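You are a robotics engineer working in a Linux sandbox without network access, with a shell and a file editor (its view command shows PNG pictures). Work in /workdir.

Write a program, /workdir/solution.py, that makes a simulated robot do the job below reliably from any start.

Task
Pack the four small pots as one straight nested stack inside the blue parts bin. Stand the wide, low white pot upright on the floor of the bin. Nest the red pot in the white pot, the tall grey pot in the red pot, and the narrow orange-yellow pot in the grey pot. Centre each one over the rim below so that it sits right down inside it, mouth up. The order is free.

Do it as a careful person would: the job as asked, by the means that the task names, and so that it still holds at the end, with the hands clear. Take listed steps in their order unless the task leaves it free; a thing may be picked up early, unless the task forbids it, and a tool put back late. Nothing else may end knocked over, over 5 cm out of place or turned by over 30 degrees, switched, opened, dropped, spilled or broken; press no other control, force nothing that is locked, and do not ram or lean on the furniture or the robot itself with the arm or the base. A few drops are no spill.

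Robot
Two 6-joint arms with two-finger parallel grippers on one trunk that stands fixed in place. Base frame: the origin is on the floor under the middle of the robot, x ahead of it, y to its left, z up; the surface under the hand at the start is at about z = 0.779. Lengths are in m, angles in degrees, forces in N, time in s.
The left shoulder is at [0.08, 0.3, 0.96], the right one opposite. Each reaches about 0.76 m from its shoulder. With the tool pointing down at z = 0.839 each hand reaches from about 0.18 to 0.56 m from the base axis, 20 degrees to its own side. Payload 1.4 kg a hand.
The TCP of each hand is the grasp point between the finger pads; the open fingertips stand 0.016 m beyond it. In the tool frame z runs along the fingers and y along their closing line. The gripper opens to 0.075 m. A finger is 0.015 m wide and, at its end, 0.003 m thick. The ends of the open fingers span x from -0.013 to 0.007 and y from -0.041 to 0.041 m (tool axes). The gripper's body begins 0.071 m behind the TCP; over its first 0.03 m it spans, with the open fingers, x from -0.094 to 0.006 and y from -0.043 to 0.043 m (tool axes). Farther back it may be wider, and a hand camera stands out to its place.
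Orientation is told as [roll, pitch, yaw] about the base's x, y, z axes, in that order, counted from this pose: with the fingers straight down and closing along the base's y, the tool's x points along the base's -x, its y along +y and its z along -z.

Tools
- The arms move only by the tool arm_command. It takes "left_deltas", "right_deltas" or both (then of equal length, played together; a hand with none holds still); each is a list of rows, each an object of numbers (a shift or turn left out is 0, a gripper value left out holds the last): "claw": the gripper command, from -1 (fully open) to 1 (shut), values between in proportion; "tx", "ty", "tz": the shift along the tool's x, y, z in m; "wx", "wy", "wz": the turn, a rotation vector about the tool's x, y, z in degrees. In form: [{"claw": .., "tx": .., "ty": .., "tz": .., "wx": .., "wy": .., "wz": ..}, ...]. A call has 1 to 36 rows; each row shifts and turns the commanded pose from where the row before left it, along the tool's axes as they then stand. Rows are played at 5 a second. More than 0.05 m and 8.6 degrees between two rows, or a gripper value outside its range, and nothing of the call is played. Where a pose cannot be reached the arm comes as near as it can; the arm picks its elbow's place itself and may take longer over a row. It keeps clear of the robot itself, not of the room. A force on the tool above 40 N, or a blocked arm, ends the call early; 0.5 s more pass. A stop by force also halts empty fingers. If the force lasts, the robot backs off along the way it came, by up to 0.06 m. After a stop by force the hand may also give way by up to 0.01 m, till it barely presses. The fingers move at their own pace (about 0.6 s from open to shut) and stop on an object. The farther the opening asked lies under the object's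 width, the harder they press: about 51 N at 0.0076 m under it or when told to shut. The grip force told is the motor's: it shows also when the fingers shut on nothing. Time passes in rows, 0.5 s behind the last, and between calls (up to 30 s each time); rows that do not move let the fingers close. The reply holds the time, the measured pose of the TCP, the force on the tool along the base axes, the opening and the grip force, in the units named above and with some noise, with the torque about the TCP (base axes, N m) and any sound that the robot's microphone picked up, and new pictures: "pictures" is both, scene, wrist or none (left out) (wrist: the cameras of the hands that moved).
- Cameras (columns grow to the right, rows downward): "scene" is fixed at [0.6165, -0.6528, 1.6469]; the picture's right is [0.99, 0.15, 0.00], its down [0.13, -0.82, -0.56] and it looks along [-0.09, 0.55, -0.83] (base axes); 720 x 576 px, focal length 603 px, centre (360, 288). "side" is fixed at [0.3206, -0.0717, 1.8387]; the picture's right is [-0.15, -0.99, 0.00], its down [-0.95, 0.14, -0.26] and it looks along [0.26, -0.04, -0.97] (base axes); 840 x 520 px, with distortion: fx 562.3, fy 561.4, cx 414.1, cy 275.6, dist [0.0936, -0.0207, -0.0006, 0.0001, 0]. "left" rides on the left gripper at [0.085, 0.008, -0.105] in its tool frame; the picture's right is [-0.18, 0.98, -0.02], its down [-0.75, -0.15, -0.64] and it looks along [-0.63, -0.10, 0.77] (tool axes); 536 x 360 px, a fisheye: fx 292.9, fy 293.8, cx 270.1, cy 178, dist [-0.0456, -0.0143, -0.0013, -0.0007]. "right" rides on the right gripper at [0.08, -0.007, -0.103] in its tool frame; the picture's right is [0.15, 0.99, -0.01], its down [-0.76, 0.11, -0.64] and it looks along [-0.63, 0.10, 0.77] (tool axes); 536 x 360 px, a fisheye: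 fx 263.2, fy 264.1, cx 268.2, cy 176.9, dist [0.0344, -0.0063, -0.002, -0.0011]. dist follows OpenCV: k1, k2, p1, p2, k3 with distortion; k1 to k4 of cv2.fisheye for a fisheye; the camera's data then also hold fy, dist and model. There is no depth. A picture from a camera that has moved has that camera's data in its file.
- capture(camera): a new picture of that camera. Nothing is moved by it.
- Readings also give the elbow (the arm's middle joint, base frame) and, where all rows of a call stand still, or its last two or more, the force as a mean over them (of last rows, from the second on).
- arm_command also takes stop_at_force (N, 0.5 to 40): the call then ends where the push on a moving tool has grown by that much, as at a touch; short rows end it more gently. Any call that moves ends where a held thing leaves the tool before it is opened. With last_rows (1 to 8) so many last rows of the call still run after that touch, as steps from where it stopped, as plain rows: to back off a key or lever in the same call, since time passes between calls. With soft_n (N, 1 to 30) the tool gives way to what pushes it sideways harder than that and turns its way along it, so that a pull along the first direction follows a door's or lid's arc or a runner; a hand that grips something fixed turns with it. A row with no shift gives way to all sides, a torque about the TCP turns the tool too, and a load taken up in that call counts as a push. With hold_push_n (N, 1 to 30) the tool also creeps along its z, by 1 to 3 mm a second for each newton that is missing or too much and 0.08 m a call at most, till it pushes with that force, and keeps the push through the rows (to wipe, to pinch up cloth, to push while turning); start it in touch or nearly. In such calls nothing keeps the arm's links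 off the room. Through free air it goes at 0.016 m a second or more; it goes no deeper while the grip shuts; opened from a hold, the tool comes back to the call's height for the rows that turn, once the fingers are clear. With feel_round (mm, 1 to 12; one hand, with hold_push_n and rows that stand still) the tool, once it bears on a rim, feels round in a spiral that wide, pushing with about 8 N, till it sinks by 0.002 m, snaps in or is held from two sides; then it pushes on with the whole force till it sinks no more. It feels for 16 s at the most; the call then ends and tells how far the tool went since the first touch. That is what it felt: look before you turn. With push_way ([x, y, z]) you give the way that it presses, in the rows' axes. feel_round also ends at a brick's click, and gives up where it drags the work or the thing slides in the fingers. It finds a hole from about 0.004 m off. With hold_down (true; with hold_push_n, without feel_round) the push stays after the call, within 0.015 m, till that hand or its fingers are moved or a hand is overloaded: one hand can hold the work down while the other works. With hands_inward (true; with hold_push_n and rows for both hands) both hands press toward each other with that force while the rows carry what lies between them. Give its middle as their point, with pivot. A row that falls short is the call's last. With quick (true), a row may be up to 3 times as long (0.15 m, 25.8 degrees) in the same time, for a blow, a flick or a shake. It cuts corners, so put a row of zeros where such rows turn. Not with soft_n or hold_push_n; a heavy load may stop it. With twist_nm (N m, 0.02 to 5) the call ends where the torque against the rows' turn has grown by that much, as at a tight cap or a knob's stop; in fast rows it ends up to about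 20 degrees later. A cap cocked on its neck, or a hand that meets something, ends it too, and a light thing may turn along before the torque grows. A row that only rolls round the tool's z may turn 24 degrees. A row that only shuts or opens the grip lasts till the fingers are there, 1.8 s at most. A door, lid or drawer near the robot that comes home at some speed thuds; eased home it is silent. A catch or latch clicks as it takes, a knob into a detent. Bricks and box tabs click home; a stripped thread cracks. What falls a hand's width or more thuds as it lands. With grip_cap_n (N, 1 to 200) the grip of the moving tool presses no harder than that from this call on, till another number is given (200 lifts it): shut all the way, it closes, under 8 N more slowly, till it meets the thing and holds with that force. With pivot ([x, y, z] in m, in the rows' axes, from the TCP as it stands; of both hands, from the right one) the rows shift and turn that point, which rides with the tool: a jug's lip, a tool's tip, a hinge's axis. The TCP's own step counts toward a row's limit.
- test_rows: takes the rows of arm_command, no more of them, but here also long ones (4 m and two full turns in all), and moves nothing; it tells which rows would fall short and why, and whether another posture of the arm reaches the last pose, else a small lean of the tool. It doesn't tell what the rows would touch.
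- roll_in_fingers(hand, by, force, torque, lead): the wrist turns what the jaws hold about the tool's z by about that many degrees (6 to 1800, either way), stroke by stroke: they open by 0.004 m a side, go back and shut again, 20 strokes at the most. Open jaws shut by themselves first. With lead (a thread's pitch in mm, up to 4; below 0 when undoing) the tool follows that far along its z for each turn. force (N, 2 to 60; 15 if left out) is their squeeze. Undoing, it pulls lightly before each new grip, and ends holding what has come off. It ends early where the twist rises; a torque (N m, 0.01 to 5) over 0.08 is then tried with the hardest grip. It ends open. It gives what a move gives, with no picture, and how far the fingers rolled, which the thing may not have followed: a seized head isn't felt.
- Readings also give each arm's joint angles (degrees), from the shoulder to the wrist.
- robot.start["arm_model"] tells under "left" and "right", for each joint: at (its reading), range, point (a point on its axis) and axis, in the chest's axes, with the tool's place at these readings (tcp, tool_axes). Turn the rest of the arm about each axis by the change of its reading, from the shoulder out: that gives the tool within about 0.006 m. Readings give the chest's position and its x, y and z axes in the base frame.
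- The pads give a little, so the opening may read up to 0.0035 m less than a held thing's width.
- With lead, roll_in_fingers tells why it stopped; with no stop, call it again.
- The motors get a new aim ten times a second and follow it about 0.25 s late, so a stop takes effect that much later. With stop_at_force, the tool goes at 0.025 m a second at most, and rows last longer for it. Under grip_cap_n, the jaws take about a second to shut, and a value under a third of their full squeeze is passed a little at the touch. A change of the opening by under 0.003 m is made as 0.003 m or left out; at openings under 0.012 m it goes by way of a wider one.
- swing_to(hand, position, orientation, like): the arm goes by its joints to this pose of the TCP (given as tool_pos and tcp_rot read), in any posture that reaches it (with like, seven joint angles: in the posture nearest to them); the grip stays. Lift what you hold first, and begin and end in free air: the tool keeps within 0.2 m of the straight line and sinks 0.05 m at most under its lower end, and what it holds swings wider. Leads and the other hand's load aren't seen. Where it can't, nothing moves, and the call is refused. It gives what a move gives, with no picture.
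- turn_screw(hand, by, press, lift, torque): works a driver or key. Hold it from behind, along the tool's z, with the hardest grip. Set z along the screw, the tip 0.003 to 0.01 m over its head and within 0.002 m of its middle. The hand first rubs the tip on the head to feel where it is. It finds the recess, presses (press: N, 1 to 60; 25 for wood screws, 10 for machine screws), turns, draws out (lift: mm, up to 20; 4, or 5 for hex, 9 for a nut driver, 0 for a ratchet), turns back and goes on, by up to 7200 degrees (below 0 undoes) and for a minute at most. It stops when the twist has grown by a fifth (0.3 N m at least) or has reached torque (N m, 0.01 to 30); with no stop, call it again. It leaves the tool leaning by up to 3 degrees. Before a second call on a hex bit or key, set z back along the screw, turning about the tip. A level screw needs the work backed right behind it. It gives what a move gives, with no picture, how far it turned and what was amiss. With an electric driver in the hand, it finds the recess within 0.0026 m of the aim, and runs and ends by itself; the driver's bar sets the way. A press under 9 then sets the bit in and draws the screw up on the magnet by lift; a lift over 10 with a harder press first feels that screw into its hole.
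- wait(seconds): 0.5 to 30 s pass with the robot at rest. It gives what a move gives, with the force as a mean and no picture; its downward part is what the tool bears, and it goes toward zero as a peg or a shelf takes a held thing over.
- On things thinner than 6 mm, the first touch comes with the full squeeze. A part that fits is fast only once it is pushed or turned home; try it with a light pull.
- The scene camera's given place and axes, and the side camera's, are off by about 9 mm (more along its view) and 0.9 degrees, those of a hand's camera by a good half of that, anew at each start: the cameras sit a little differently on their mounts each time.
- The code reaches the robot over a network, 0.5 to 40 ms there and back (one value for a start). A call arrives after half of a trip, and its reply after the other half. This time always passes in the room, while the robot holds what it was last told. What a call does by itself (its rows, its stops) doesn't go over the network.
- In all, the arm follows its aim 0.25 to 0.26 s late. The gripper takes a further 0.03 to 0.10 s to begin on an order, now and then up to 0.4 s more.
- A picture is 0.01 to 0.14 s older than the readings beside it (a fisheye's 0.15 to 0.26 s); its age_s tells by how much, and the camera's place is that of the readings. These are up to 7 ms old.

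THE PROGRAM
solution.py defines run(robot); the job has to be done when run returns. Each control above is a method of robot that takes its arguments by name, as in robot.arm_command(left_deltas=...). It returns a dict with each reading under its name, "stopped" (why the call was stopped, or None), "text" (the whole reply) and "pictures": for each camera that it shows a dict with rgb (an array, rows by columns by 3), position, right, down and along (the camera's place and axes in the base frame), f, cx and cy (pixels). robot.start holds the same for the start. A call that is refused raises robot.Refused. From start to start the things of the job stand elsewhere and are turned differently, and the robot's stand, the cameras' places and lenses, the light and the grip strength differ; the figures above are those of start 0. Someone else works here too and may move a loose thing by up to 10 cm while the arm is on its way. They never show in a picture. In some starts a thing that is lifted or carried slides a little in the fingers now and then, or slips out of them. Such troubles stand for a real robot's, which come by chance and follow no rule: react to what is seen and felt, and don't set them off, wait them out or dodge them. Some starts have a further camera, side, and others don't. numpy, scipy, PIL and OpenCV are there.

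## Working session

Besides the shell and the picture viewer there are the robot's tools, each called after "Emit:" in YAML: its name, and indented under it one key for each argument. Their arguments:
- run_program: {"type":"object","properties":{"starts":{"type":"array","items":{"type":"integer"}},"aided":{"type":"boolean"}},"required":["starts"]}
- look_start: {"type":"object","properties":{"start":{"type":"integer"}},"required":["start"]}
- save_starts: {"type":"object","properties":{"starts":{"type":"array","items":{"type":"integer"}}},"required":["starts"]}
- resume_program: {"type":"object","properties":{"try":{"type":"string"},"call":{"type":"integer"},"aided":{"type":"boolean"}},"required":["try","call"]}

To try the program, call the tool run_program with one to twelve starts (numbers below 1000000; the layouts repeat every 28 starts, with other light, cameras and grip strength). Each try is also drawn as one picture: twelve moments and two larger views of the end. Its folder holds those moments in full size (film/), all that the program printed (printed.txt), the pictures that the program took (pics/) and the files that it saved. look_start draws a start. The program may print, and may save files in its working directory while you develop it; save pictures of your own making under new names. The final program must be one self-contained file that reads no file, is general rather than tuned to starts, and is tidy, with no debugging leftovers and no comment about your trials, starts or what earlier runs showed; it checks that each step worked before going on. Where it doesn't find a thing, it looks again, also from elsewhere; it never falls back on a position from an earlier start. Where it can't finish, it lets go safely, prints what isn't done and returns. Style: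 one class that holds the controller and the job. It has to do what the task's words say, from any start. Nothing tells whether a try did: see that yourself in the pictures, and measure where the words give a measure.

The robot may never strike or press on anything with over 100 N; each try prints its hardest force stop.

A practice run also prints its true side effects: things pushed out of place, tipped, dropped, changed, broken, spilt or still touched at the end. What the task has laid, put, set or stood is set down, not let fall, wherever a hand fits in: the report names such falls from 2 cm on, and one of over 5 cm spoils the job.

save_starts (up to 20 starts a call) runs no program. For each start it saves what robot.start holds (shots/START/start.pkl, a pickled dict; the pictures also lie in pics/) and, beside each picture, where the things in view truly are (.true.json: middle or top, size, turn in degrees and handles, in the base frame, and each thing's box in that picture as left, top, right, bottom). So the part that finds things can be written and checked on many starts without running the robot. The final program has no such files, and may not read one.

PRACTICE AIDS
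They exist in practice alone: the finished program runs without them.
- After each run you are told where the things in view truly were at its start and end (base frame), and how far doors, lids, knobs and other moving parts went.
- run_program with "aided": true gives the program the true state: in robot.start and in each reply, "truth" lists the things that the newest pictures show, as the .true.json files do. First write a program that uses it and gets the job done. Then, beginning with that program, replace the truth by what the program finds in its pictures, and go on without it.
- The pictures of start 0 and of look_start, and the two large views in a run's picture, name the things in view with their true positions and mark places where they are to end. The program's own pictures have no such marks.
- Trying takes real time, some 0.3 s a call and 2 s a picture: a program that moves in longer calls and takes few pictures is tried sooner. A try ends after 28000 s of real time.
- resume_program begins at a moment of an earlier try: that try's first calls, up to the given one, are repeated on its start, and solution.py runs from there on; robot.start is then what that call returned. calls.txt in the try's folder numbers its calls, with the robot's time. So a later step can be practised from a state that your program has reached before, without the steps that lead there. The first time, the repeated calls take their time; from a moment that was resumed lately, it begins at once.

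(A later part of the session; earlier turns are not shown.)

```bash
cd /workdir && cat src/f_plan.py src/g_job.py src/z_dev.py
```

```text
    # ------------------------------------------------------------ planning

    def obstacles(self, hand, without=()):
        """A search tree over the other arm and the things at rest."""
        centres, radii = self.arm_balls(HANDS[hand == "left"])
        clouds = [(centres[:, None] + radii[:, None, None] * unit(grid(*3 * [(-1, 0, 1)]))).reshape(-1, 3)]
        clouds += [apply(self.pose(name), self.scale(name) * surface_of(name))
                   for name, thing in self.things.items() if thing.holder not in HANDS and name not in without]
        return cKDTree(np.vstack(clouds))

    def clearance(self, poses, balls, obstacles):
        centres = apply(poses, balls[:, :3])
        gaps = np.minimum(obstacles.query(centres, distance_upper_bound=0.065)[0], centres[..., 2] - self.bench() + 0.008)
        return (gaps - balls[:, 3]).min(-1)

    def from_cabinet(self, points):
        """Distance from the cabinet, which is taken to reach as far right as the things allow."""
        ground, points = (apply(np.linalg.inv(self.edge), p) for p in (np.vstack(self.footprints), points))
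        corner = ground[ground[:, 0] > STRIP + 0.012, 1].max(initial=-np.inf) + 0.03
        return np.maximum(STRIP - points[..., 0], corner - points[..., 1])

    def stances(self, hand, grasps, pots, taking, lift, without):
        """For each pose of a pot and each grasp: the cost of the best heading, and that heading.

        The hand has to come down by the lift; the things named in `without` are no obstacles.
        """
        obstacles, headings = self.obstacles(hand, without), np.arange(0, 360, 5) * DEG
        costs = np.zeros((len(pots), len(grasps), len(headings)))
        for cost, grasp in zip(np.swapaxes(costs, 0, 1), grasps):
            poses = pots[:, None] @ frame(rot=about(2, headings)) @ grasp.pose
            for height in (0, lift):
                q, spare = self.joints(hand, shifted(poses, height * UP))
                margin = np.minimum(q - JOINT_RANGE[0], JOINT_RANGE[1] - q).min(-1)
                np.maximum(cost, 0.02 / np.maximum(spare + 0.002, 0.002) + steeply((0.003 - spare) / 0.001)
                           + steeply((10 * DEG - margin) / (2 * DEG)) + 0.3 * (q[..., 4:] ** 2).sum(-1), out=cost)
            near = cost < HOPELESS
            if near.any():
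                balls = self.balls(hand, grasp.wide if taking else grasp.free)
                behind = (self.from_cabinet(apply(poses[near], balls[:, :3])) - balls[:, 3]).min(-1)
                cost[near] += (steeply((0.012 - self.clearance(poses[near], balls, obstacles)) / 0.004)
                               + steeply((0.012 - behind) / 0.005))
        return costs.min(-1), headings[costs.argmin(-1)]

    def final_stances(self, hand, name, grasps, spots):
        """The stances for setting a pot into its place in a stack at each of these spots."""
        below, floor = BELOW[name]
        stack = list(POTS)[:list(POTS).index(name) + 1]
        rest = self.bench() + sum(BELOW[pot][1] for pot in stack)
        entry = rest + (0.03 if below == "bin" else POTS[below][2] - floor + 0.007)
        level = max(rest, entry + 0.007 - POTS[name][2])
        pots = frame(np.c_[spots[:, :2], np.full(len(spots), level)])
        return self.stances(hand, grasps, pots, False, entry - level, stack)

    def pick_stances(self, hand, name):
        costs, headings = self.stances(hand, grasps_of(name), self.pose(name)[None], True, 0.02, [name])
        return costs[0] + [grasp.cost for grasp in grasps_of(name)], headings[0]

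    def choose_spot(self):
        """The place on the bin's floor, in its axes, to which all four pots are brought most easily."""
        room = self.scale("bin") * np.array(BIN[:2]) - POTS["white"][0] - 0.016
        local = grid(np.linspace(-1, 1, 3), np.linspace(-1, 1, 7), [0])
        spots = apply(self.pose("bin"), local * [*room, 0])
        total = 0.7 * (local ** 4).sum(1)
        for name in POTS:
            picks = np.array([self.pick_stances(hand, name)[0] for hand in HANDS])
            finals = np.array([self.final_stances(hand, name, grasps_of(name), spots)[0] for hand in HANDS])
            total += np.minimum((picks[:, None] + finals).min((0, 2)), picks.min() + 2 * REGRASP + finals.min((0, 2)))
        self.note("spot", local[total.argmin()], total.min())  # DEV
        return local[total.argmin()] * [*room, 0]

    def free_spots(self, name):
        """Places on the bench where a pot can be set down on its way, with a cost for each."""
        ground = apply(np.linalg.inv(self.edge), np.vstack(self.footprints))[:, 1]
        spots = apply(self.edge, grid(np.arange(0.09, STRIP - 0.06, 0.025),
                                      np.arange(ground.min() + 0.04, ground.max() - 0.04, 0.025), [self.bench()]))
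        gaps = self.obstacles("left", [name]).query(spots + 0.04 * UP)[0] - POTS[name][0]
        costs = steeply((0.03 - gaps) / 0.008)
        return spots[costs < 6], costs[costs < 6]

    def plan(self, name):
        """The next transfer of a pot toward the stack: straight there, or to a place for a new grasp."""
        grasps, spots = grasps_of(name), self.rest(name)[None]
        picks, takes = np.swapaxes([self.pick_stances(hand, name) for hand in HANDS], 0, 1)
        finals, leaves = np.swapaxes([self.final_stances(hand, name, grasps, spots) for hand in HANDS], 0, 1)
        totals = picks[:, None] + finals
        if totals.min() > picks.min() + finals.min() + REGRASP:
            stops, costs = self.free_spots(name)
            visits, turns = np.swapaxes([self.stances(hand, grasps, frame(stops), True, 0.02, [name])
                                         for hand in HANDS], 0, 1)
            onward = (visits + [grasp.cost for grasp in grasps]
                      + np.minimum(finals, finals.min() + 3 * REGRASP)).min((0, 2))
            totals = np.hstack([totals, picks[:, None] + visits + (REGRASP + costs + onward)[:, None]])
            leaves, spots = np.hstack([leaves, turns]), np.vstack([spots, stops])
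        h, s, g = np.unravel_index(totals.argmin(), totals.shape)
        self.note("plan", name, HANDS[h], "final" if s == 0 else spots[s], "tilt", round(grasps[g].tilt / DEG), "side", grasps[g].side, "gcost %.1f pick %.1f total %.1f direct %.1f" % (grasps[g].cost, picks[h, g], totals.min(), totals[:, 0].min()))  # DEV
        if totals.min() > HOPELESS:
            raise RuntimeError(f"no hand can bring the {name} pot to the stack")
        return SimpleNamespace(name=name, hand=HANDS[h], grasp=grasps[g], take=takes[h, g],
                               leave=leaves[h, s, g], spot=spots[s], final=s == 0)


    # ------------------------------------------------------------ finding the things

    def look(self, *cameras):
        return [self.view(camera, self.robot.capture(camera=camera)["pictures"][camera]) for camera in cameras]

    def confirm(self, views, name):
        """Fit a thing in these views; the fit is kept only if they bear it out."""
        before = self.mean.copy(), self.cov.copy()
        verdicts = [self.register(view, name) for view in views]
        seen = verdicts.count(True) >= max(1, verdicts.count(False))
        if not seen:
            self.mean, self.cov = before
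        self.checked(name, views, verdicts)  # DEV
        return seen

    def track(self, views, name):
        """Confirm a thing where it stood on the bench, or else search for it."""
        if name in self.things:
            self.unsettle(name, 0.004)
            if self.confirm(views, name):
                return True
        if name == "bin":
            pose, merit = self.find_bin(views)
        else:
            foot, merit = self.find_pot(views, name, self.pose("bin")[:3, 3], 0.65)
            pose = frame(foot)
        if merit > 0.15:
            self.locate(name, pose, [0.012, 0.012, 0, 0, 0, 0.1 * (name == "bin")])
            if self.confirm(views, name):
                self.footprints.append(apply(self.pose(name), corners_of(name)))
                return True
        if name != "bin":
            self.things.pop(name, None)
        return False

    def survey(self):
        """Draw the arms back and find the bin and the loose pots, turning the hands' cameras if need be."""
        missing = [name for name in (*COLOURED, "grey", "white") if name not in self.stack]
        for aside in (0, 0.3, -0.3):
            middle = self.pose("bin")[:3, 3] if "bin" in self.things else np.array([0.6, 0, 0])
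            for hand in HANDS:
                self.fold(hand, middle + [0, aside, 0])
            views = self.look(*self.fixed, *HANDS)
            if "bin" not in missing or self.track(views, "bin"):
                missing = [name for name in missing if name != "bin" and not self.track(views, name)]
            if not missing:
                self.edge = self.find_edge(views) if self.edge is None else self.edge
                return
        raise RuntimeError("not found: " + ", ".join(missing))

    def gauge(self, views, name):
        """How high a pot sits over its place in the stack; None if it is not seen there."""
        rest, merits = self.rest(name), []
        heights = np.arange(-0.006, 0.07, 0.002)
        for height in heights:
            self.locate(name, frame(rest + height * UP), np.zeros(6))
            merits.append(0)
            for view in views:
                edges, pose = self.outline(view, name), np.linalg.inv(self.eye(view)) @ self.pose(name)
                if len(edges.points):
                    merit, shown = self.support(view, name, apply(pose, edges.points), edges.tangents @ pose[:3, :3].T,
                                                edges.outer, apply(pose, POTS[name][2] / 2 * UP[None]))
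                    merits[-1] += ((merit - 0.15) * shown) @ edges.weights
        self.note("gauge", name, np.round(merits))  # DEV
        self.locate(name, frame(rest + heights[np.argmax(merits)] * UP), [0.002, 0.002, 0.003, DEG, DEG, 0], BELOW[name][0])
        self.confirm(views, name)
        return self.pose(name)[2, 3] - self.rest(name)[2] if max(merits) > 4 else None

    def rest(self, name):
        """Where the foot of a pot belongs."""
        below, floor = BELOW[name]
        if below == "bin":
            return apply(self.pose("bin"), self.spot[None])[0] + floor * UP
        return np.r_[self.mouth(below)[:2], self.pose(below)[2, 3] + floor]

    # ------------------------------------------------------------ handling the pots

    def holds(self, move):
        width = self.reading[move.hand + "_width"]
        return 0.0007 < width < 0.014 if move.grasp.side else 0.04 < width < 0.07

    def watch(self, move, cameras, slid=0.0005):
        """Look again at a held pot and at the stack, which may have slid by about so much."""
        if not self.holds(move):
            raise RuntimeError(f"the {move.name} pot is not in the fingers")
        views = self.look(*cameras)
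        self.unsettle(move.name, 0.002, 3 * DEG)
        self.follow_stack(views, slid)
        return self.confirm(views, move.name)

    def follow_stack(self, views, slid):
        """Fit the bin and the top of the stack in it."""
        self.unsettle("bin", slid)
        self.confirm(views, "bin")
        if self.stack:
            self.unsettle("white", slid)
            self.confirm(views, self.stack[-1])

    def pick(self, move):
        """Take a pot, steering by the hand's camera, and lift it a little."""
        name, hand, grasp = move.name, move.hand, move.grasp
        planned, heading = self.pose(name)[:3, 3], frame(rot=about(2, move.take))

        def over(height):
            return self.pose(name) @ frame(height * UP) @ heading @ grasp.pose

        self.travel(hand, over(0.05), grasp.wide)
        for height, cameras in ((0.026, (hand, *self.fixed)), (0, (hand,))):
            views = self.look(*cameras)
            self.unsettle(name, 0.006)
            if not self.confirm(views, name) or np.linalg.norm(self.pose(name)[:3, 3] - planned) > 0.02:
                raise RuntimeError(f"the {name} pot is no longer where it was")
            if not height:
                self.settle(hand, over(0.026), [0.002, 0.002, 0.004])
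            miss = self.settle(hand, over(height), 0.003)
        if np.linalg.norm(miss) > 0.009:
            raise RuntimeError(f"the fingers did not get round the {name} pot")
        held = np.linalg.inv(self.tool(hand)) @ self.pose(name) @ heading
        held[1, 3] = np.linalg.inv(grasp.pose)[1, 3]
        self.grip(hand, 0)
        self.locate(name, self.tool(hand) @ held, np.zeros(6), hand)
        self.unsettle(name, 0.002, 4 * DEG)
        self.settle(hand, shifted(self.tool(hand), 0.018 * UP), 0.008)
        self.watch(move, (hand, *self.fixed))
        self.tell(move, "lifted")  # DEV
        if move.final:
            grasp.pose = np.linalg.inv(self.pose(name)) @ self.tool(hand)
            move.leave = self.final_stances(hand, name, [grasp], self.rest(name)[None])[1].item()

    def lead(self, move, foot, twist=0.0):
        """The tool's pose that holds the pot upright with its foot there, and the foot in tool axes."""
        held = nudged(self.things[move.name].origin, self.value(move.name))
        return frame(foot, about(2, move.leave + twist)) @ np.linalg.inv(held), held[:3, 3]

    def bring(self, move, foot, tolerance):
        goal, point = self.lead(move, foot)
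        return self.settle(move.hand, goal, tolerance, point)

    def release(self, move):
        """Open the fingers and draw them up out of the pot."""
        name, hand = move.name, move.hand
        foot = np.r_[self.pose(name)[:2, 3], self.rest(name)[2] if move.final else self.bench()]
        self.grip(hand, move.grasp.free)
        self.locate(name, frame(foot), [0.004, 0.004, 0, 0, 0, 0], BELOW[name][0] if move.final else None)
        self.settle(hand, shifted(self.tool(hand), 0.03 * UP), 0.008)

    def stand(self, move):
        """Set the held pot on the bench or on the floor of the bin."""
        def foot():
            return self.rest(move.name) if move.final else np.r_[move.spot[:2], self.bench()]

        heights = (BIN[2] + 0.015, 0.03) if move.final else (0.025,)
        self.travel(move.hand, self.lead(move, foot() + heights[0] * UP)[0])
        for height in heights:
            self.bring(move, foot() + height * UP, 0.006)
            self.watch(move, (move.hand, *self.fixed))
            self.bring(move, foot() + height * UP, 0.005)
        miss = self.bring(move, foot() + 0.001 * UP, [0.006, 0.006, 0.003])
        self.tell(move, "down")  # DEV
        if miss[2] < -0.01:
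            raise RuntimeError(f"the {move.name} pot does not come down")

    def nest(self, move):
        """Centre the held pot over the rim below, and lower it as far as the fingers can follow."""
        name, hand, below = move.name, move.hand, BELOW[move.name][0]
        cameras = (hand, *self.fixed, HANDS[hand == "left"])
        self.travel(hand, self.lead(move, np.r_[self.mouth(below)[:2], self.bench() + BIN[2] + 0.035])[0])
        self.watch(move, cameras, 0.002)
        for _ in range(4):
            self.bring(move, self.mouth(below) + 0.01 * UP, 0.003)
            for _ in range(3):
                self.watch(move, cameras)
                off = np.linalg.norm((self.pose(name)[:3, 3] - self.mouth(below))[:2])
                self.bring(move, self.mouth(below) + 0.006 * UP, [0.001, 0.001, 0.003])
                if off < 0.003:
                    break
            self.tell(move, "hover")  # DEV
            self.glide(hand, self.lead(move, self.mouth(below) - 0.018 * UP)[0], 0.004, pressing=True)
            self.tell(move, "enter")  # DEV
            self.watch(move, cameras, 0.002)
            self.tell(move, "entered")  # DEV
            if self.pose(name)[2, 3] < self.mouth(below)[2] - 0.009:
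                break
        else:
            raise RuntimeError(f"the {name} pot does not enter the {below} pot")
        end = self.rest(name)
        if not move.grasp.side:
            fingers = self.balls(hand, OPEN)[:36]
            lowest = (apply(self.lead(move, end)[0], fingers[:, :3])[:, 2] - fingers[:, 3]).min()
            end[2] += self.mouth(below)[2] + 0.002 - lowest
        self.bring(move, end, [0.004, 0.004, 0.0025])
        self.tell(move, "down")  # DEV

    def inspect(self, move):
        """Look at the stack from close by; returns how high the last pot sits over its place."""
        hand, top = move.hand, self.rest(move.name)
        way = unit((top - self.arms[hand].base) * [1, 1, 0])
        rot = about(2, np.arctan2(way[1], way[0])) @ about(1, -10 * DEG) @ DOWN
        goal = frame(np.r_[(top - 0.06 * way)[:2], self.bench() + 0.2], rot)
        self.travel(hand, self.tool(hand, self.joints(hand, goal, 40 * DEG)[0]), OPEN)
        views = self.look(*self.fixed, hand, HANDS[hand == "left"])
        self.follow_stack(views, 0.004)
        if move.name == "white":
            return 0.0 if self.confirm(views, "white") else None
        return self.gauge(views, move.name)

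    # ------------------------------------------------------------ the job

    def run(self):
        for hand in HANDS:
            self.calibrate_mount(hand, self.robot.start["pictures"][hand])
        for hand in HANDS:
            self.glide(hand, shifted(self.tool(hand), 0.09 * UP), 0.03)
            self.follow(hand, [FOLDED])
        for _ in range(9):
            try:
                self.survey()
                if len(self.stack) == len(POTS):
                    return
                name = list(POTS)[len(self.stack)]
                if not self.stack:
                    self.spot = self.choose_spot()
                move = self.plan(name)
                self.pick(move)
                if move.final and self.stack:
                    self.nest(move)
                else:
                    self.stand(move)
                self.release(move)
                if move.final:
                    height = self.inspect(move)
                    self.tell(move, f"RESULT {height}")  # DEV
                    self.stack.append(name)
            except (RuntimeError, self.robot.Refused) as setback:
                print(setback)
                self.note("SETBACK", setback)  # DEV
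                for name, thing in list(self.things.items()):
                    if thing.holder in HANDS:
                        if self.holds(move):
                            return
                        del self.things[name]
    def note(self, *words):  # DEV
        with open("log.txt", "a") as f, np.printoptions(precision=4, suppress=True, linewidth=200): print(self.reading["clock"], *words, file=f)  # DEV
    def checked(self, *a): pass  # DEV
    def tell(self, *a): pass  # DEV
    def moved(self, *a): pass  # DEV
```

```bash
cd /workdir && for f in harness sum tr pic rp ed t1 t2; do echo "## $f"; cat exp/$f.py; done; ls runs; du -sh runs
```

```text
## harness


# ================================================================ dev harness
import pickle, traceback, copy, time
NAMES={'oil pot':'white','spare pot':'red','brush jar':'grey','resin pot':'orange','tote':'tote','parts bin':'bin'}
class Recorder:
    def __init__(s, robot):
        s._r=robot; s.start=dict(robot.start); s.Refused=robot.Refused; s.log=[]; s.T={}; s._t('start',{},robot.start); s.snaps=[]; s.moves=[]; s.pics=0
        if NOSIDE: s.start['pictures']={k:v for k,v in s.start['pictures'].items() if k!='side'}
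    def _t(s,n,k,r):
        for o in r.get('truth') or []: s.T[NAMES.get(o['name'],o['name'])]=o
        r=dict(r); r['pictures']={c:{a:b for a,b in p.items() if a!='rgb'} for c,p in (r.get('pictures') or {}).items()}; s.log.append((n,k,r))
    def __getattr__(s,n):
        def f(**k):
            r=getattr(s._r,n)(**k); s._t(n,k,r); s.pics+=n=='capture'
            if r.get('heard'): s.p.note('HEARD',r['heard'])
            return r
        return f
class Dev(PotPacker):
    def note(s,*w):
        with open("log.txt","a") as f, np.printoptions(precision=1 if w[0] in('settle',) else 3,suppress=True,linewidth=250): print('#%d'%(len(s.robot.log)-1),*w,file=f)
    def look(s,*c):
        s.robot.snaps.append((len(s.robot.log),c,copy.deepcopy({k:v for k,v in s.__dict__.items() if k not in('robot','reading')}),{k:v for k,v in s.reading.items() if k!='pictures'},copy.deepcopy(s.robot.T)))
        s.note('LOOK',len(s.robot.snaps)-1,c,traceback.extract_stack()[-2].name,traceback.extract_stack()[-3].name); return super().look(*c)
    def moved(s,h,path,aims): s.robot.moves.append((len(s.robot.log)-1,h,path,aims,s.arms[h].q.copy(),[f.name for f in traceback.extract_stack()[-6:-2]]))
    def centre(s,n): return s.pose(n)[:3]@[0,0,(POTS[n][2] if n in POTS else BIN[2])/2*s.scale(n),1]
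    def checked(s,n,views,verdicts):
        o=s.robot.T.get(n); v=' '.join(a.name[:2]+{True:'+',False:'X',None:'.'}[b] for a,b in zip(views,verdicts))
        if o: s.note('  chk',n,v,'err',((s.centre(n)-o['centre'])*1e3).round(1),'tilt %.1f/%s'%(np.arccos(min(1,s.pose(n)[2,2]))/DEG,o['tilt']))
        else: s.note('  chk',n,v,s.centre(n))
    def tell(s,m,tag):
        n,b,T=m.name,BELOW[m.name][0],s.robot.T; R=s.reading; h=m.hand
        H=lambda k:(POTS[k][2] if k in POTS else BIN[2])/2*UP
        true=['true',((np.array(T[n]['centre'])-H(n)-T[b]['centre']+H(b))*1e3).round(),'tilt',T[n]['tilt'],T[b]['tilt'],'rel',(T[n]['yaw']-T[b]['yaw']+18)%36-18,b,T[b]['centre']] if n in T and b in T else []
        s.note('TELL',tag,n,'est',((s.centre(n)-H(n)-s.centre(b)+H(b))*1e3).round(1) if n in s.things and b in s.things else None,*true,'F',R[h+'_wrist_force'],'w',R[h+'_width'],'q',(s.arms[h].q/DEG).round())
def run(robot):
    r=Recorder(robot); t=time.process_time()
    try: r.p=Dev(r); r.p.run()
    except Exception: print(traceback.format_exc())
    r.p.note('END cpu %.0f pics %d clock %.0f'%(time.process_time()-t,r.pics,r.p.reading['clock']))
    pickle.dump(r.moves,open('moves.pkl','wb')); pickle.dump((r.log,r.snaps),open('log.pkl','wb'))
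## sum
import sys,glob,re
for d in sorted(glob.glob(f'runs/{sys.argv[1]}_start*'),key=lambda d:int(d.split('start')[1])):
    out=d[5:]+':'
    for l in open(d+'/log.txt'):
        w=l.split(); t=re.search(r'true \[(.*?)\] tilt (\d+) (\d+) rel (\S+)',l); e=re.search(r'est \[(.*?)\]',l)
        f=lambda x:','.join('%d'%round(float(a)) for a in x.split())
        if len(w)<2: continue
        if w[1]=='plan': out+=f"\n   {w[0]} {w[2]} {w[3][0]}{'' if w[4]=='final' else ' RELAY'} t{w[w.index('tilt')+1]} T{w[w.index('total')+1]}"
        elif w[1]=='TELL' and w[2] in('hover','down','RESULT','entered'): out+=f" |{w[2][:4]} "+(f"{f(t[1])} t{t[2]}"+(f" r{t[4][:-2]}" if 'orange' in l else '') if t else '')+(f" (est {f(e[1])})" if e and (w[2]=='RESULT' or not t) else '')
        elif w[1] in('SETBACK','HEARD'): out+=f" !!{w[0]} "+' '.join(w[2:])[:70]
        elif w[1]=='END': out+='\n   '+l.strip()
    print(out)
## tr
import sys,pickle,numpy as np
N={'oil pot':'white','spare pot':'red','brush jar':'grey','resin pot':'orange','tote':'tote','parts bin':'bin'}
d=pickle.load(open(f'runs/{sys.argv[1]}/log.pkl','rb')); log=d[0] if isinstance(d,tuple) else d
a,b=int(sys.argv[2]),int(sys.argv[3]); names=sys.argv[4:]; T={}
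for i,(n,k,r) in enumerate(log):
    for o in r.get('truth') or []: T[N.get(o['name'],o['name'])]=o
    if a<=i<=b and n!='capture':
        h='left' if 'left_deltas' in k else 'right'
        print(i,h[0],len(k.get(h+'_deltas',[])),r.get(h+'_tool_pos'),r.get(h+'_tcp_rot'),'F',r.get(h+'_wrist_force'),r.get(h+'_width'),(r.get('stopped') or '')[:30],*[f"| {x[0]} {T[x]['centre']} y{T[x]['yaw']:.0f} t{T[x]['tilt']}" for x in names])
## pic
import sys; sys.path[:0]=['exp']
from rp import *
from mont import mont
fs=[]
for a in sys.argv[3:]:
    run,k=a.split(':'); log,snaps,files=data(run); i,cams=snaps[int(k)][:2]; fs+=[files[i+j] for j in range(len(cams))]
mont(fs,int(sys.argv[1]),'v/a.png',float(sys.argv[2]))
## rp
"""replay helper: p,views,T = load(run, look_index)"""
import sys,pickle,glob,copy,functools; sys.path[:0]=['.','exp']
from solution import *
np.set_printoptions(precision=3,suppress=True,linewidth=220)
@functools.lru_cache(4)
def data(run):
    log,snaps=pickle.load(open(f'runs/{run}/log.pkl','rb'))
    files=[f for f in sorted(glob.glob(f'runs/{run}/pics/*.png'),key=lambda f:int(f.split('/')[-1].split('_')[0])) if '/000_' not in f]
    caps=[i for i,l in enumerate(log) if l[0]=='capture']
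    return log,snaps,dict(zip(caps,files))
def load(run,k,quiet=False):
    log,snaps,files=data(run); i,cams,d,reading,T=snaps[k]
    p=Dev.__new__(Dev); p.__dict__.update(copy.deepcopy(d)); p.reading=dict(reading); p.robot=SimpleNamespace(T=T)
    p.note=(lambda *w:None) if quiet else (lambda *w:print('   ',*w))
    pics=[dict(log[i+j][2]['pictures'][c],rgb=cv2.imread(files[i+j])[...,::-1]) for j,c in enumerate(cams)]
    return p,[p.view(c,x) for c,x in zip(cams,pics)],T
def draw(p,views,names,out='v/a.png',zoom=3,half=70):
    tiles=[]
    for v in views:
        im=cv2.resize(v.image[...,::-1].astype(np.uint8),None,fx=zoom,fy=zoom,interpolation=cv2.INTER_CUBIC)
        for n,col in zip(names,[(0,255,0),(255,0,255),(0,255,255),(255,255,0),(0,0,255)]):
            e=p.outline(v,n)
            for a in project(v,p.eye(v),apply(p.pose(n),p.scale(n)*e.points)): cv2.circle(im,tuple(np.round((a+.5)*zoom-.5).astype(int).tolist()),1,col,-1)
        c=np.clip(project(v,p.eye(v),p.centre(names[0])),half,np.array(v.image.shape[1::-1])-half).astype(int)*zoom; h=half*zoom
        tiles.append(im[c[1]-h:c[1]+h,c[0]-h:c[0]+h])
    cv2.imwrite(out,np.hstack(tiles))
## ed
def sub(f,*pairs):
    s=open(f).read()
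    for a,b in zip(pairs[::2],pairs[1::2]):
        assert s.count(a)==1,(f,a,s.count(a)); s=s.replace(a,b)
    open(f,'w').write(s)
def method(f,name,new):
    import re
    s=open(f).read(); m=re.search(r'^( *)def %s\(.*?(?=^\1(def |# ---)|^(def|class|# ---)|\Z)'%name,s,re.S|re.M); assert m,name
    tail='\n\n' if m.group(1) else '\n\n\n'
    open(f,'w').write(s[:m.start()]+(new.strip('\n')+tail if new else '')+s[m.end():])
## t1
import sys,os,pickle,time; sys.path[:0]=['exp','.']
from vis import loadtruth
from sol_dev import *
np.set_printoptions(precision=1,suppress=True,linewidth=220)
for s in sys.argv[2:]:
    t0=time.time(); st=pickle.load(open(f'shots/{s}/start.pkl','rb')); T=loadtruth(s)
    if sys.argv[1]=='noside': del st['pictures']['side']
    p=PotPacker(SimpleNamespace(start=st)); log=[]; p.note=lambda *w: log.append(w)
    for h in HANDS: p.calibrate_mount(h,st['pictures'][h])
    views=[p.view(c,st['pictures'][c]) for c in p.fixed]
    pose,sc=p.find_bin(views); p.locate('bin',pose,[.02,.02,0,0,0,.1]); r=[p.register(v,'bin') for v in views]
    out=f"{s} bin {sc:.2f} {(p.pose('bin')[:2,3]-T['tote']['top'][:2])*1000} {(np.degrees(np.arctan2(p.pose('bin')[1,0],p.pose('bin')[0,0]))-T['tote']['yaw']+180)%360-180:.0f}"
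    for n in('red','orange','grey','white'):
        foot,sc=p.find_pot(views,n,p.pose('bin')[:3,3],.65); second=log[-1][-1]; p.locate(n,frame(foot),[.015,.015,0,0,0,0]); r+=[p.register(v,n) for v in views]
        out+=f" |{n[0]} {sc:.2f}/{second:.2f} {((p.pose(n)[:2,3]-T[n]['centre'][:2])*1000).round().astype(int)}"
    print(out,'z %.1f'%((p.bench()-T['red']['foot_top_z'][0])*1000),''.join({True:'+',False:'X',None:'.'}[a] for a in r),' '.join('%d'%(w[3]*100) for w in log if w[0]=='fit'),'%.0fs'%(time.time()-t0),flush=True)
## t2
import sys,os,pickle,time; sys.path[:0]=['exp','.']
from vis import loadtruth
from sol_dev import *
np.set_printoptions(precision=2,suppress=True,linewidth=220)
EDGES=[(-4,.394),(-1,.455),(44,.49),(2,.315),(3,.47),(-1,.408),(43.5,.48),(44.5,.451),(44,.141),(-51.5,.491),(6.5,.326),(5,.4),(-38.5,.475),(-6,.459),(-42,.323),(6,.458),(-5,.449),(3,.247),(-5,.372),(0,.418),(5,.467),(-2,.421),(38,.484),(-39.5,.477),(-2,.456),(41.5,.472),(-2,.452),(6.5,.472)]
def make(s):
    st=pickle.load(open(f'shots/{s}/start.pkl','rb')); T=loadtruth(s)
    p=PotPacker(SimpleNamespace(start=st)); p.note=lambda *w: print('   ',*w)
    z=T['red']['foot_top_z'][0]; p.believe('bench',[.001],[z])
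    p.believe(('bin','scale'),[.001],[T['tote']['size'][1]/.212])
    p.locate('bin',frame([*T['tote']['top'][:2],z],about(2,T['tote']['yaw']*DEG)),np.zeros(6))
    for n in POTS: p.locate(n,frame([*T[n]['centre'][:2],z]),np.zeros(6))
    p.footprints=[apply(p.pose(n),corners_of(n)) for n in p.things]
    a,o=EDGES[int(s)%28]; p.edge=frame(o*about(2,a*DEG)[:,0],about(2,a*DEG))
    for h in HANDS:
        w=p.pose('bin')[:3,3]-p.arms[h].base; p.arms[h].q=np.r_[np.arctan2(w[1],w[0]),FOLDED[1:]]
    return p
if __name__=='__main__':
  for s in sys.argv[1:]:
    t0=time.time(); p=make(s); print('start',s); p.spot=p.choose_spot(); spot=p.rest('white'); z=p.bench()
    for n in POTS:
        z+=BELOW[n][1]
        for k in range(4):
            try: m=p.plan(n)
            except RuntimeError as e: print('   FAIL',e); break
            if m.final: break
            p.locate(n,frame(m.spot),np.zeros(6))
        p.locate(n,frame([*spot[:2],z]),np.zeros(6))
    print('    %.0fs'%(time.time()-t0),flush=True)
003_start0
004_start0
004_start11
004_start14
004_start8
005_start8
006_start7
007_start7
008_start7
009_start18
009_start35
010_start0
010_start18
010_start8
011_start1
011_start10
011_start11
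011_start12
011_start2
011_start3
011_start35
011_start4
011_start5
011_start6
011_start8
011_start9
1.4G	runs
```

```bash
cd /workdir && export OMP_NUM_THREADS=1 && python3 exp/sum.py 011
```

```text
011_start1:
   #10 white r t37 T3.6 |down 16,5,7 t2 |RESU 17,4,1 t0 (est 17,4,3)
   #54 red r t37 T1.8 |hove -1,1,57 t1 |ente 0,1,38 t1 |down 1,-1,6 t0 |RESU 0,0,4 t0 (est 0,-2,4)
   #114 grey r t65 T3.8 |hove -1,0,78 t0 |ente 0,0,56 t0 |down 0,0,26 t0 |RESU 0,0,24 t0 (est 0,0,22)
   #164 orange l t73 T5.6 |hove 1,1,111 t1 r9 |ente 3,-1,96 t1 r9 |down 0,1,47 t1 r9 |RESU 0,0,20 t1 r1 (est 1,-1,22)
   #212 END cpu 57 pics 114 clock 241
011_start2:
   #10 white l t22 T0.4 |down 16,-11,4 t1 |RESU 16,-11,2 t0 (est 14,-11,4)
   #49 red l t30 T0.7 |hove 1,0,57 t1 |ente 1,1,34 t1 |down 1,1,5 t1 |RESU 0,0,4 t0 (est 0,0,4)
   #95 grey l t57 T2.0 |hove 1,0,79 t1 |ente 2,0,54 t1 |down 0,0,26 t0 |RESU 1,0,24 t1 (est 0,2,22)
   #141 orange l t43 T0.9 !!#145 the orange pot is no longer where it was
   #151 orange l t37 T0.7 |hove 1,1,119 t1 r-13 |ente 0,2,95 t1 r-12 |down 1,0,47 t1 r-12 |RESU 1,0,36 t1 r-11 (est -2,3,34)
   #192 END cpu 55 pics 113 clock 218
011_start3:
   #10 white l t30 T1.0 !!#24 stopped in row 6 (left hand): the held thing left the tool; the comman
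   #31 white l t30 T0.9 !!#35 the white pot is no longer where it was
   #41 white l t30 T0.9 |down -18,3,4 t1 |RESU -17,2,3 t0 (est -17,2,4)
   #79 red l t43 T1.2 |hove -1,-1,56 t1 |ente 1,0,33 t3 |down 0,0,4 t0 |RESU 0,0,4 t0 (est 1,1,3)
   #125 grey l t69 T3.8 |hove -1,0,73 t1 |ente 1,0,57 t1 |down 0,-1,27 t1 |RESU 1,-1,24 t1 (est -1,-5,22)
   #180 orange l t48 T1.1 |hove 0,1,119 t0 r-1 |ente 1,0,90 t1 r-1 |down 1,-1,49 t0 r-2 |RESU 0,-1,20 t2 r-2 (est -2,1,22)
   #228 END cpu 105 pics 128 clock 308
011_start4:
   #10 white l t48 T5.8 |down 10,-13,4 t4 |RESU 10,-13,2 t0 (est 11,-13,3)
   #51 red r t37 T1.4 |hove -2,1,55 t1 |ente -3,0,32 t1 |down 0,1,4 t1 |RESU 0,0,3 t0 (est 1,1,4)
   #109 grey r t69 T3.9 !!#113 the grey pot is no longer where it was
   #119 grey r t69 T5.1 |hove 2,-1,80 t1 |ente 1,0,58 t1 |down -1,0,27 t1 |RESU 0,0,24 t0 (est 1,1,23)
   #178 orange l t73 T18.8 |hove 0,0,116 t1 r14 |ente 1,-2,96 t0 r14 |down 0,-1,55 t0 r14 |RESU 0,-1,39 t1 r13 (est 0,-1,37)
   #227 END cpu 63 pics 125 clock 263
011_start5:
   #10 white l t37 T2.2 !!#14 the white pot is no longer where it was
   #21 white l t37 T2.2 !!#38 stopped in row 7 (left hand): the held thing left the tool; the comman
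   #44 white l t37 T2.2 |down -1,-16,7 t3 |RESU -1,-17,3 t0 (est -1,-17,4)
   #84 red l t43 T2.3 |hove -5,-7,59 t1 |ente 2,-12,50 t2 |hove 2,-2,56 t1 |ente 3,-2,39 t0 |down 0,0,7 t0 |RESU -1,0,4 t0 (est 1,2,6)
   #143 grey r t69 T3.5 |hove -8,-5,69 t1 |ente -1,0,48 t2 |down 0,1,27 t1 |RESU 0,1,23 t1 (est 0,-1,21)
   #208 orange l t53 T2.2 |hove 0,0,115 t0 r-9 |ente -1,0,92 t0 r-9 |down 0,-1,49 t1 r-9 |RESU 0,0,21 t1 r0 (est 0,-1,22)
   #260 END cpu 82 pics 144 clock 303
011_start6:
   #10 white l t22 T0.5 |down 13,-10,9 t1 |RESU 11,-12,4 t0 (est 10,-12,6)
   #49 red l t48 T3.5 |hove -1,-1,57 t1 |ente 0,0,35 t1 |down 0,0,5 t1 |RESU 0,0,4 t0 (est 0,1,4)
   #93 grey l t53 T1.8 |hove 0,0,79 t1 |ente 0,0,55 t0 |down 1,0,27 t0 |RESU 1,0,24 t1 (est -1,0,24)
   #141 orange l t37 T0.6 |hove 0,0,116 t1 r2 |ente 1,-3,92 t1 r2 |down 1,1,49 t1 r2 |RESU 0,0,21 t1 r1 (est 1,0,20)
   #187 END cpu 54 pics 110 clock 208
011_start8:
   #10 white r t30 T0.6 |down 1,-1,9 t1 |RESU 1,-1,5 t0 (est 0,-1,6)
   #48 red r t48 T1.5 |hove 0,0,57 t1 |ente 2,-1,36 t1 |down 1,0,5 t0 |RESU 0,0,4 t0 (est 0,0,5)
   #101 grey l t69 T4.2 |hove 0,-1,78 t0 |ente 1,-2,53 t1 |down 0,-1,25 t1 |RESU 0,-1,24 t1 (est 1,-2,22)
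   #154 orange r t53 T1.7 |hove -1,-1,119 t0 r-3 |ente 0,-1,95 t0 r-3 |down 0,-1,48 t1 r-3 |RESU 0,-1,20 t2 r-2 (est 0,-3,22)
   #198 END cpu 64 pics 110 clock 233
011_start9:
   #10 white r t30 T1.8 |down 15,4,3 t2 |RESU 15,3,1 t0 (est 13,3,3)
   #51 red r t30 T0.6 |hove 0,0,58 t1 |ente 1,0,36 t1 |down 0,0,5 t1 |RESU 0,0,4 t0 (est 0,0,4)
   #108 grey r t43 T1.0 |hove 2,1,78 t0 |ente 7,-2,63 t3 |hove 2,2,79 t1 |ente 8,1,64 t3 |hove 2,3,81 t1 |ente 1,3,58 t1 |down 0,1,25 t0 |RESU 0,1,24 t1 (est 2,0,22)
   #185 orange r t61 T4.5 !!#197 stopped in row 5 (right hand): the force on the tool passed its limit 
   #203 orange r t61 T4.4 !!#214 the fingers did not get round the orange pot
   #220 orange r t53 T3.3 !!#228 stopped in row 5 (right hand): the force on the tool passed its limit 
   #234 orange r t53 T3.4 !!#245 the fingers did not get round the orange pot
   #251 orange r t53 T3.4 !!#260 stopped in row 3 (right hand): the force on the tool passed its limit 
   #266 orange r t53 T3.5 !!#277 the fingers did not get round the orange pot
   #277 END cpu 68 pics 147 clock 338
011_start10:
   #10 white l t22 T1.2 |down 17,-1,6 t1 |RESU 16,-1,5 t0 (est 16,-1,7)
   #48 red l t37 T1.3 |hove -1,1,60 t1 |ente 0,1,37 t2 |down 0,0,6 t0 |RESU 0,0,4 t0 (est -1,1,4)
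   #103 grey r RELAY t61 T7.0 |down -148,-241,-7 t0
   #136 grey l t30 T0.5 |hove 0,1,78 t1 |ente 1,1,55 t1 |down 0,0,24 t1 |RESU 0,0,24 t1 (est 0,0,21)
   #180 orange l t43 T1.1 !!#195 the fingers did not get round the orange pot
   #201 orange l t43 T1.1 !!#212 the fingers did not get round the orange pot
   #218 orange l t43 T1.1 |hove 1,0,119 t0 r-9 |ente 1,0,88 t1 r-9 |down 1,0,50 t1 r-9 |RESU 0,0,20 t1 r-2 (est 0,1,21)
   #267 END cpu 63 pics 140 clock 312
011_start11:
   #10 white l t37 T1.0 |down -18,-3,5 t1 |RESU -17,-3,3 t0 (est -17,-4,4)
   #52 red r t43 T1.3 |hove 0,0,59 t1 |ente 0,0,35 t1 |down 0,2,5 t3 |RESU 0,0,3 t0 (est -1,0,4)
   #102 grey r t57 T1.9 |hove 4,-1,76 t0 |ente 11,4,69 t3 |hove 1,4,79 t1 |ente 5,8,68 t3 |hove 2,4,79 t1 |ente 5,6,68 t3 |hove 2,2,83 t1 |ente 1,2,58 t1 |down 1,-1,25 t1 |RESU 0,0,24 t1 (est 2,1,23)
   #187 orange l t53 T1.7 |hove 2,-1,118 t1 r-11 |ente 2,0,96 t0 r-10 |down 1,-1,44 t1 r-10 |RESU 0,0,21 t1 r-2 (est -1,2,19)
   #240 END cpu 64 pics 134 clock 269
011_start12:
   #10 white r t37 T1.6 |down 3,0,6 t1 |RESU 2,0,5 t0 (est 1,0,7)
   #51 red r t30 T0.5 |hove 0,-2,59 t0 |ente 2,-2,35 t0 |down 0,0,6 t0 |RESU 0,0,4 t0 (est -1,0,5)
   #96 grey r t37 T0.7 |hove 0,-1,82 t1 |ente -1,-1,57 t1 |down 1,0,24 t0 |RESU 1,0,24 t0 (est -2,-6,23)
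   #142 orange r t61 T2.5 |hove 0,0,117 t1 r-9 |ente 0,0,91 t1 r-9 |down 0,-1,45 t0 r-9 |RESU 0,0,20 t1 r-2 (est -1,2,22)
   #189 END cpu 50 pics 106 clock 210
011_start35:
   #10 white l t30 T1.0 |down -15,-10,10 t1 |RESU -13,-11,6 t0 (est -14,-11,7)
   #59 red l t37 T0.9 |hove 0,1,57 t2 |ente 0,0,32 t1 |down 0,0,4 t1 |RESU 0,-1,4 t0 (est 0,-1,4)
   #103 grey l t37 T0.7 |hove 1,1,78 t1 |ente 1,0,54 t1 |down 1,0,27 t0 |RESU 0,0,24 t0 (est 0,0,23)
   #151 orange l t30 T0.4 |hove 1,0,121 t0 r-12 |ente 0,-1,95 t0 r-12 |down 1,0,37 t0 r-12 |RESU 1,0,37 t0 r-11 (est -1,0,33)
   #194 END cpu 52 pics 106 clock 228
```

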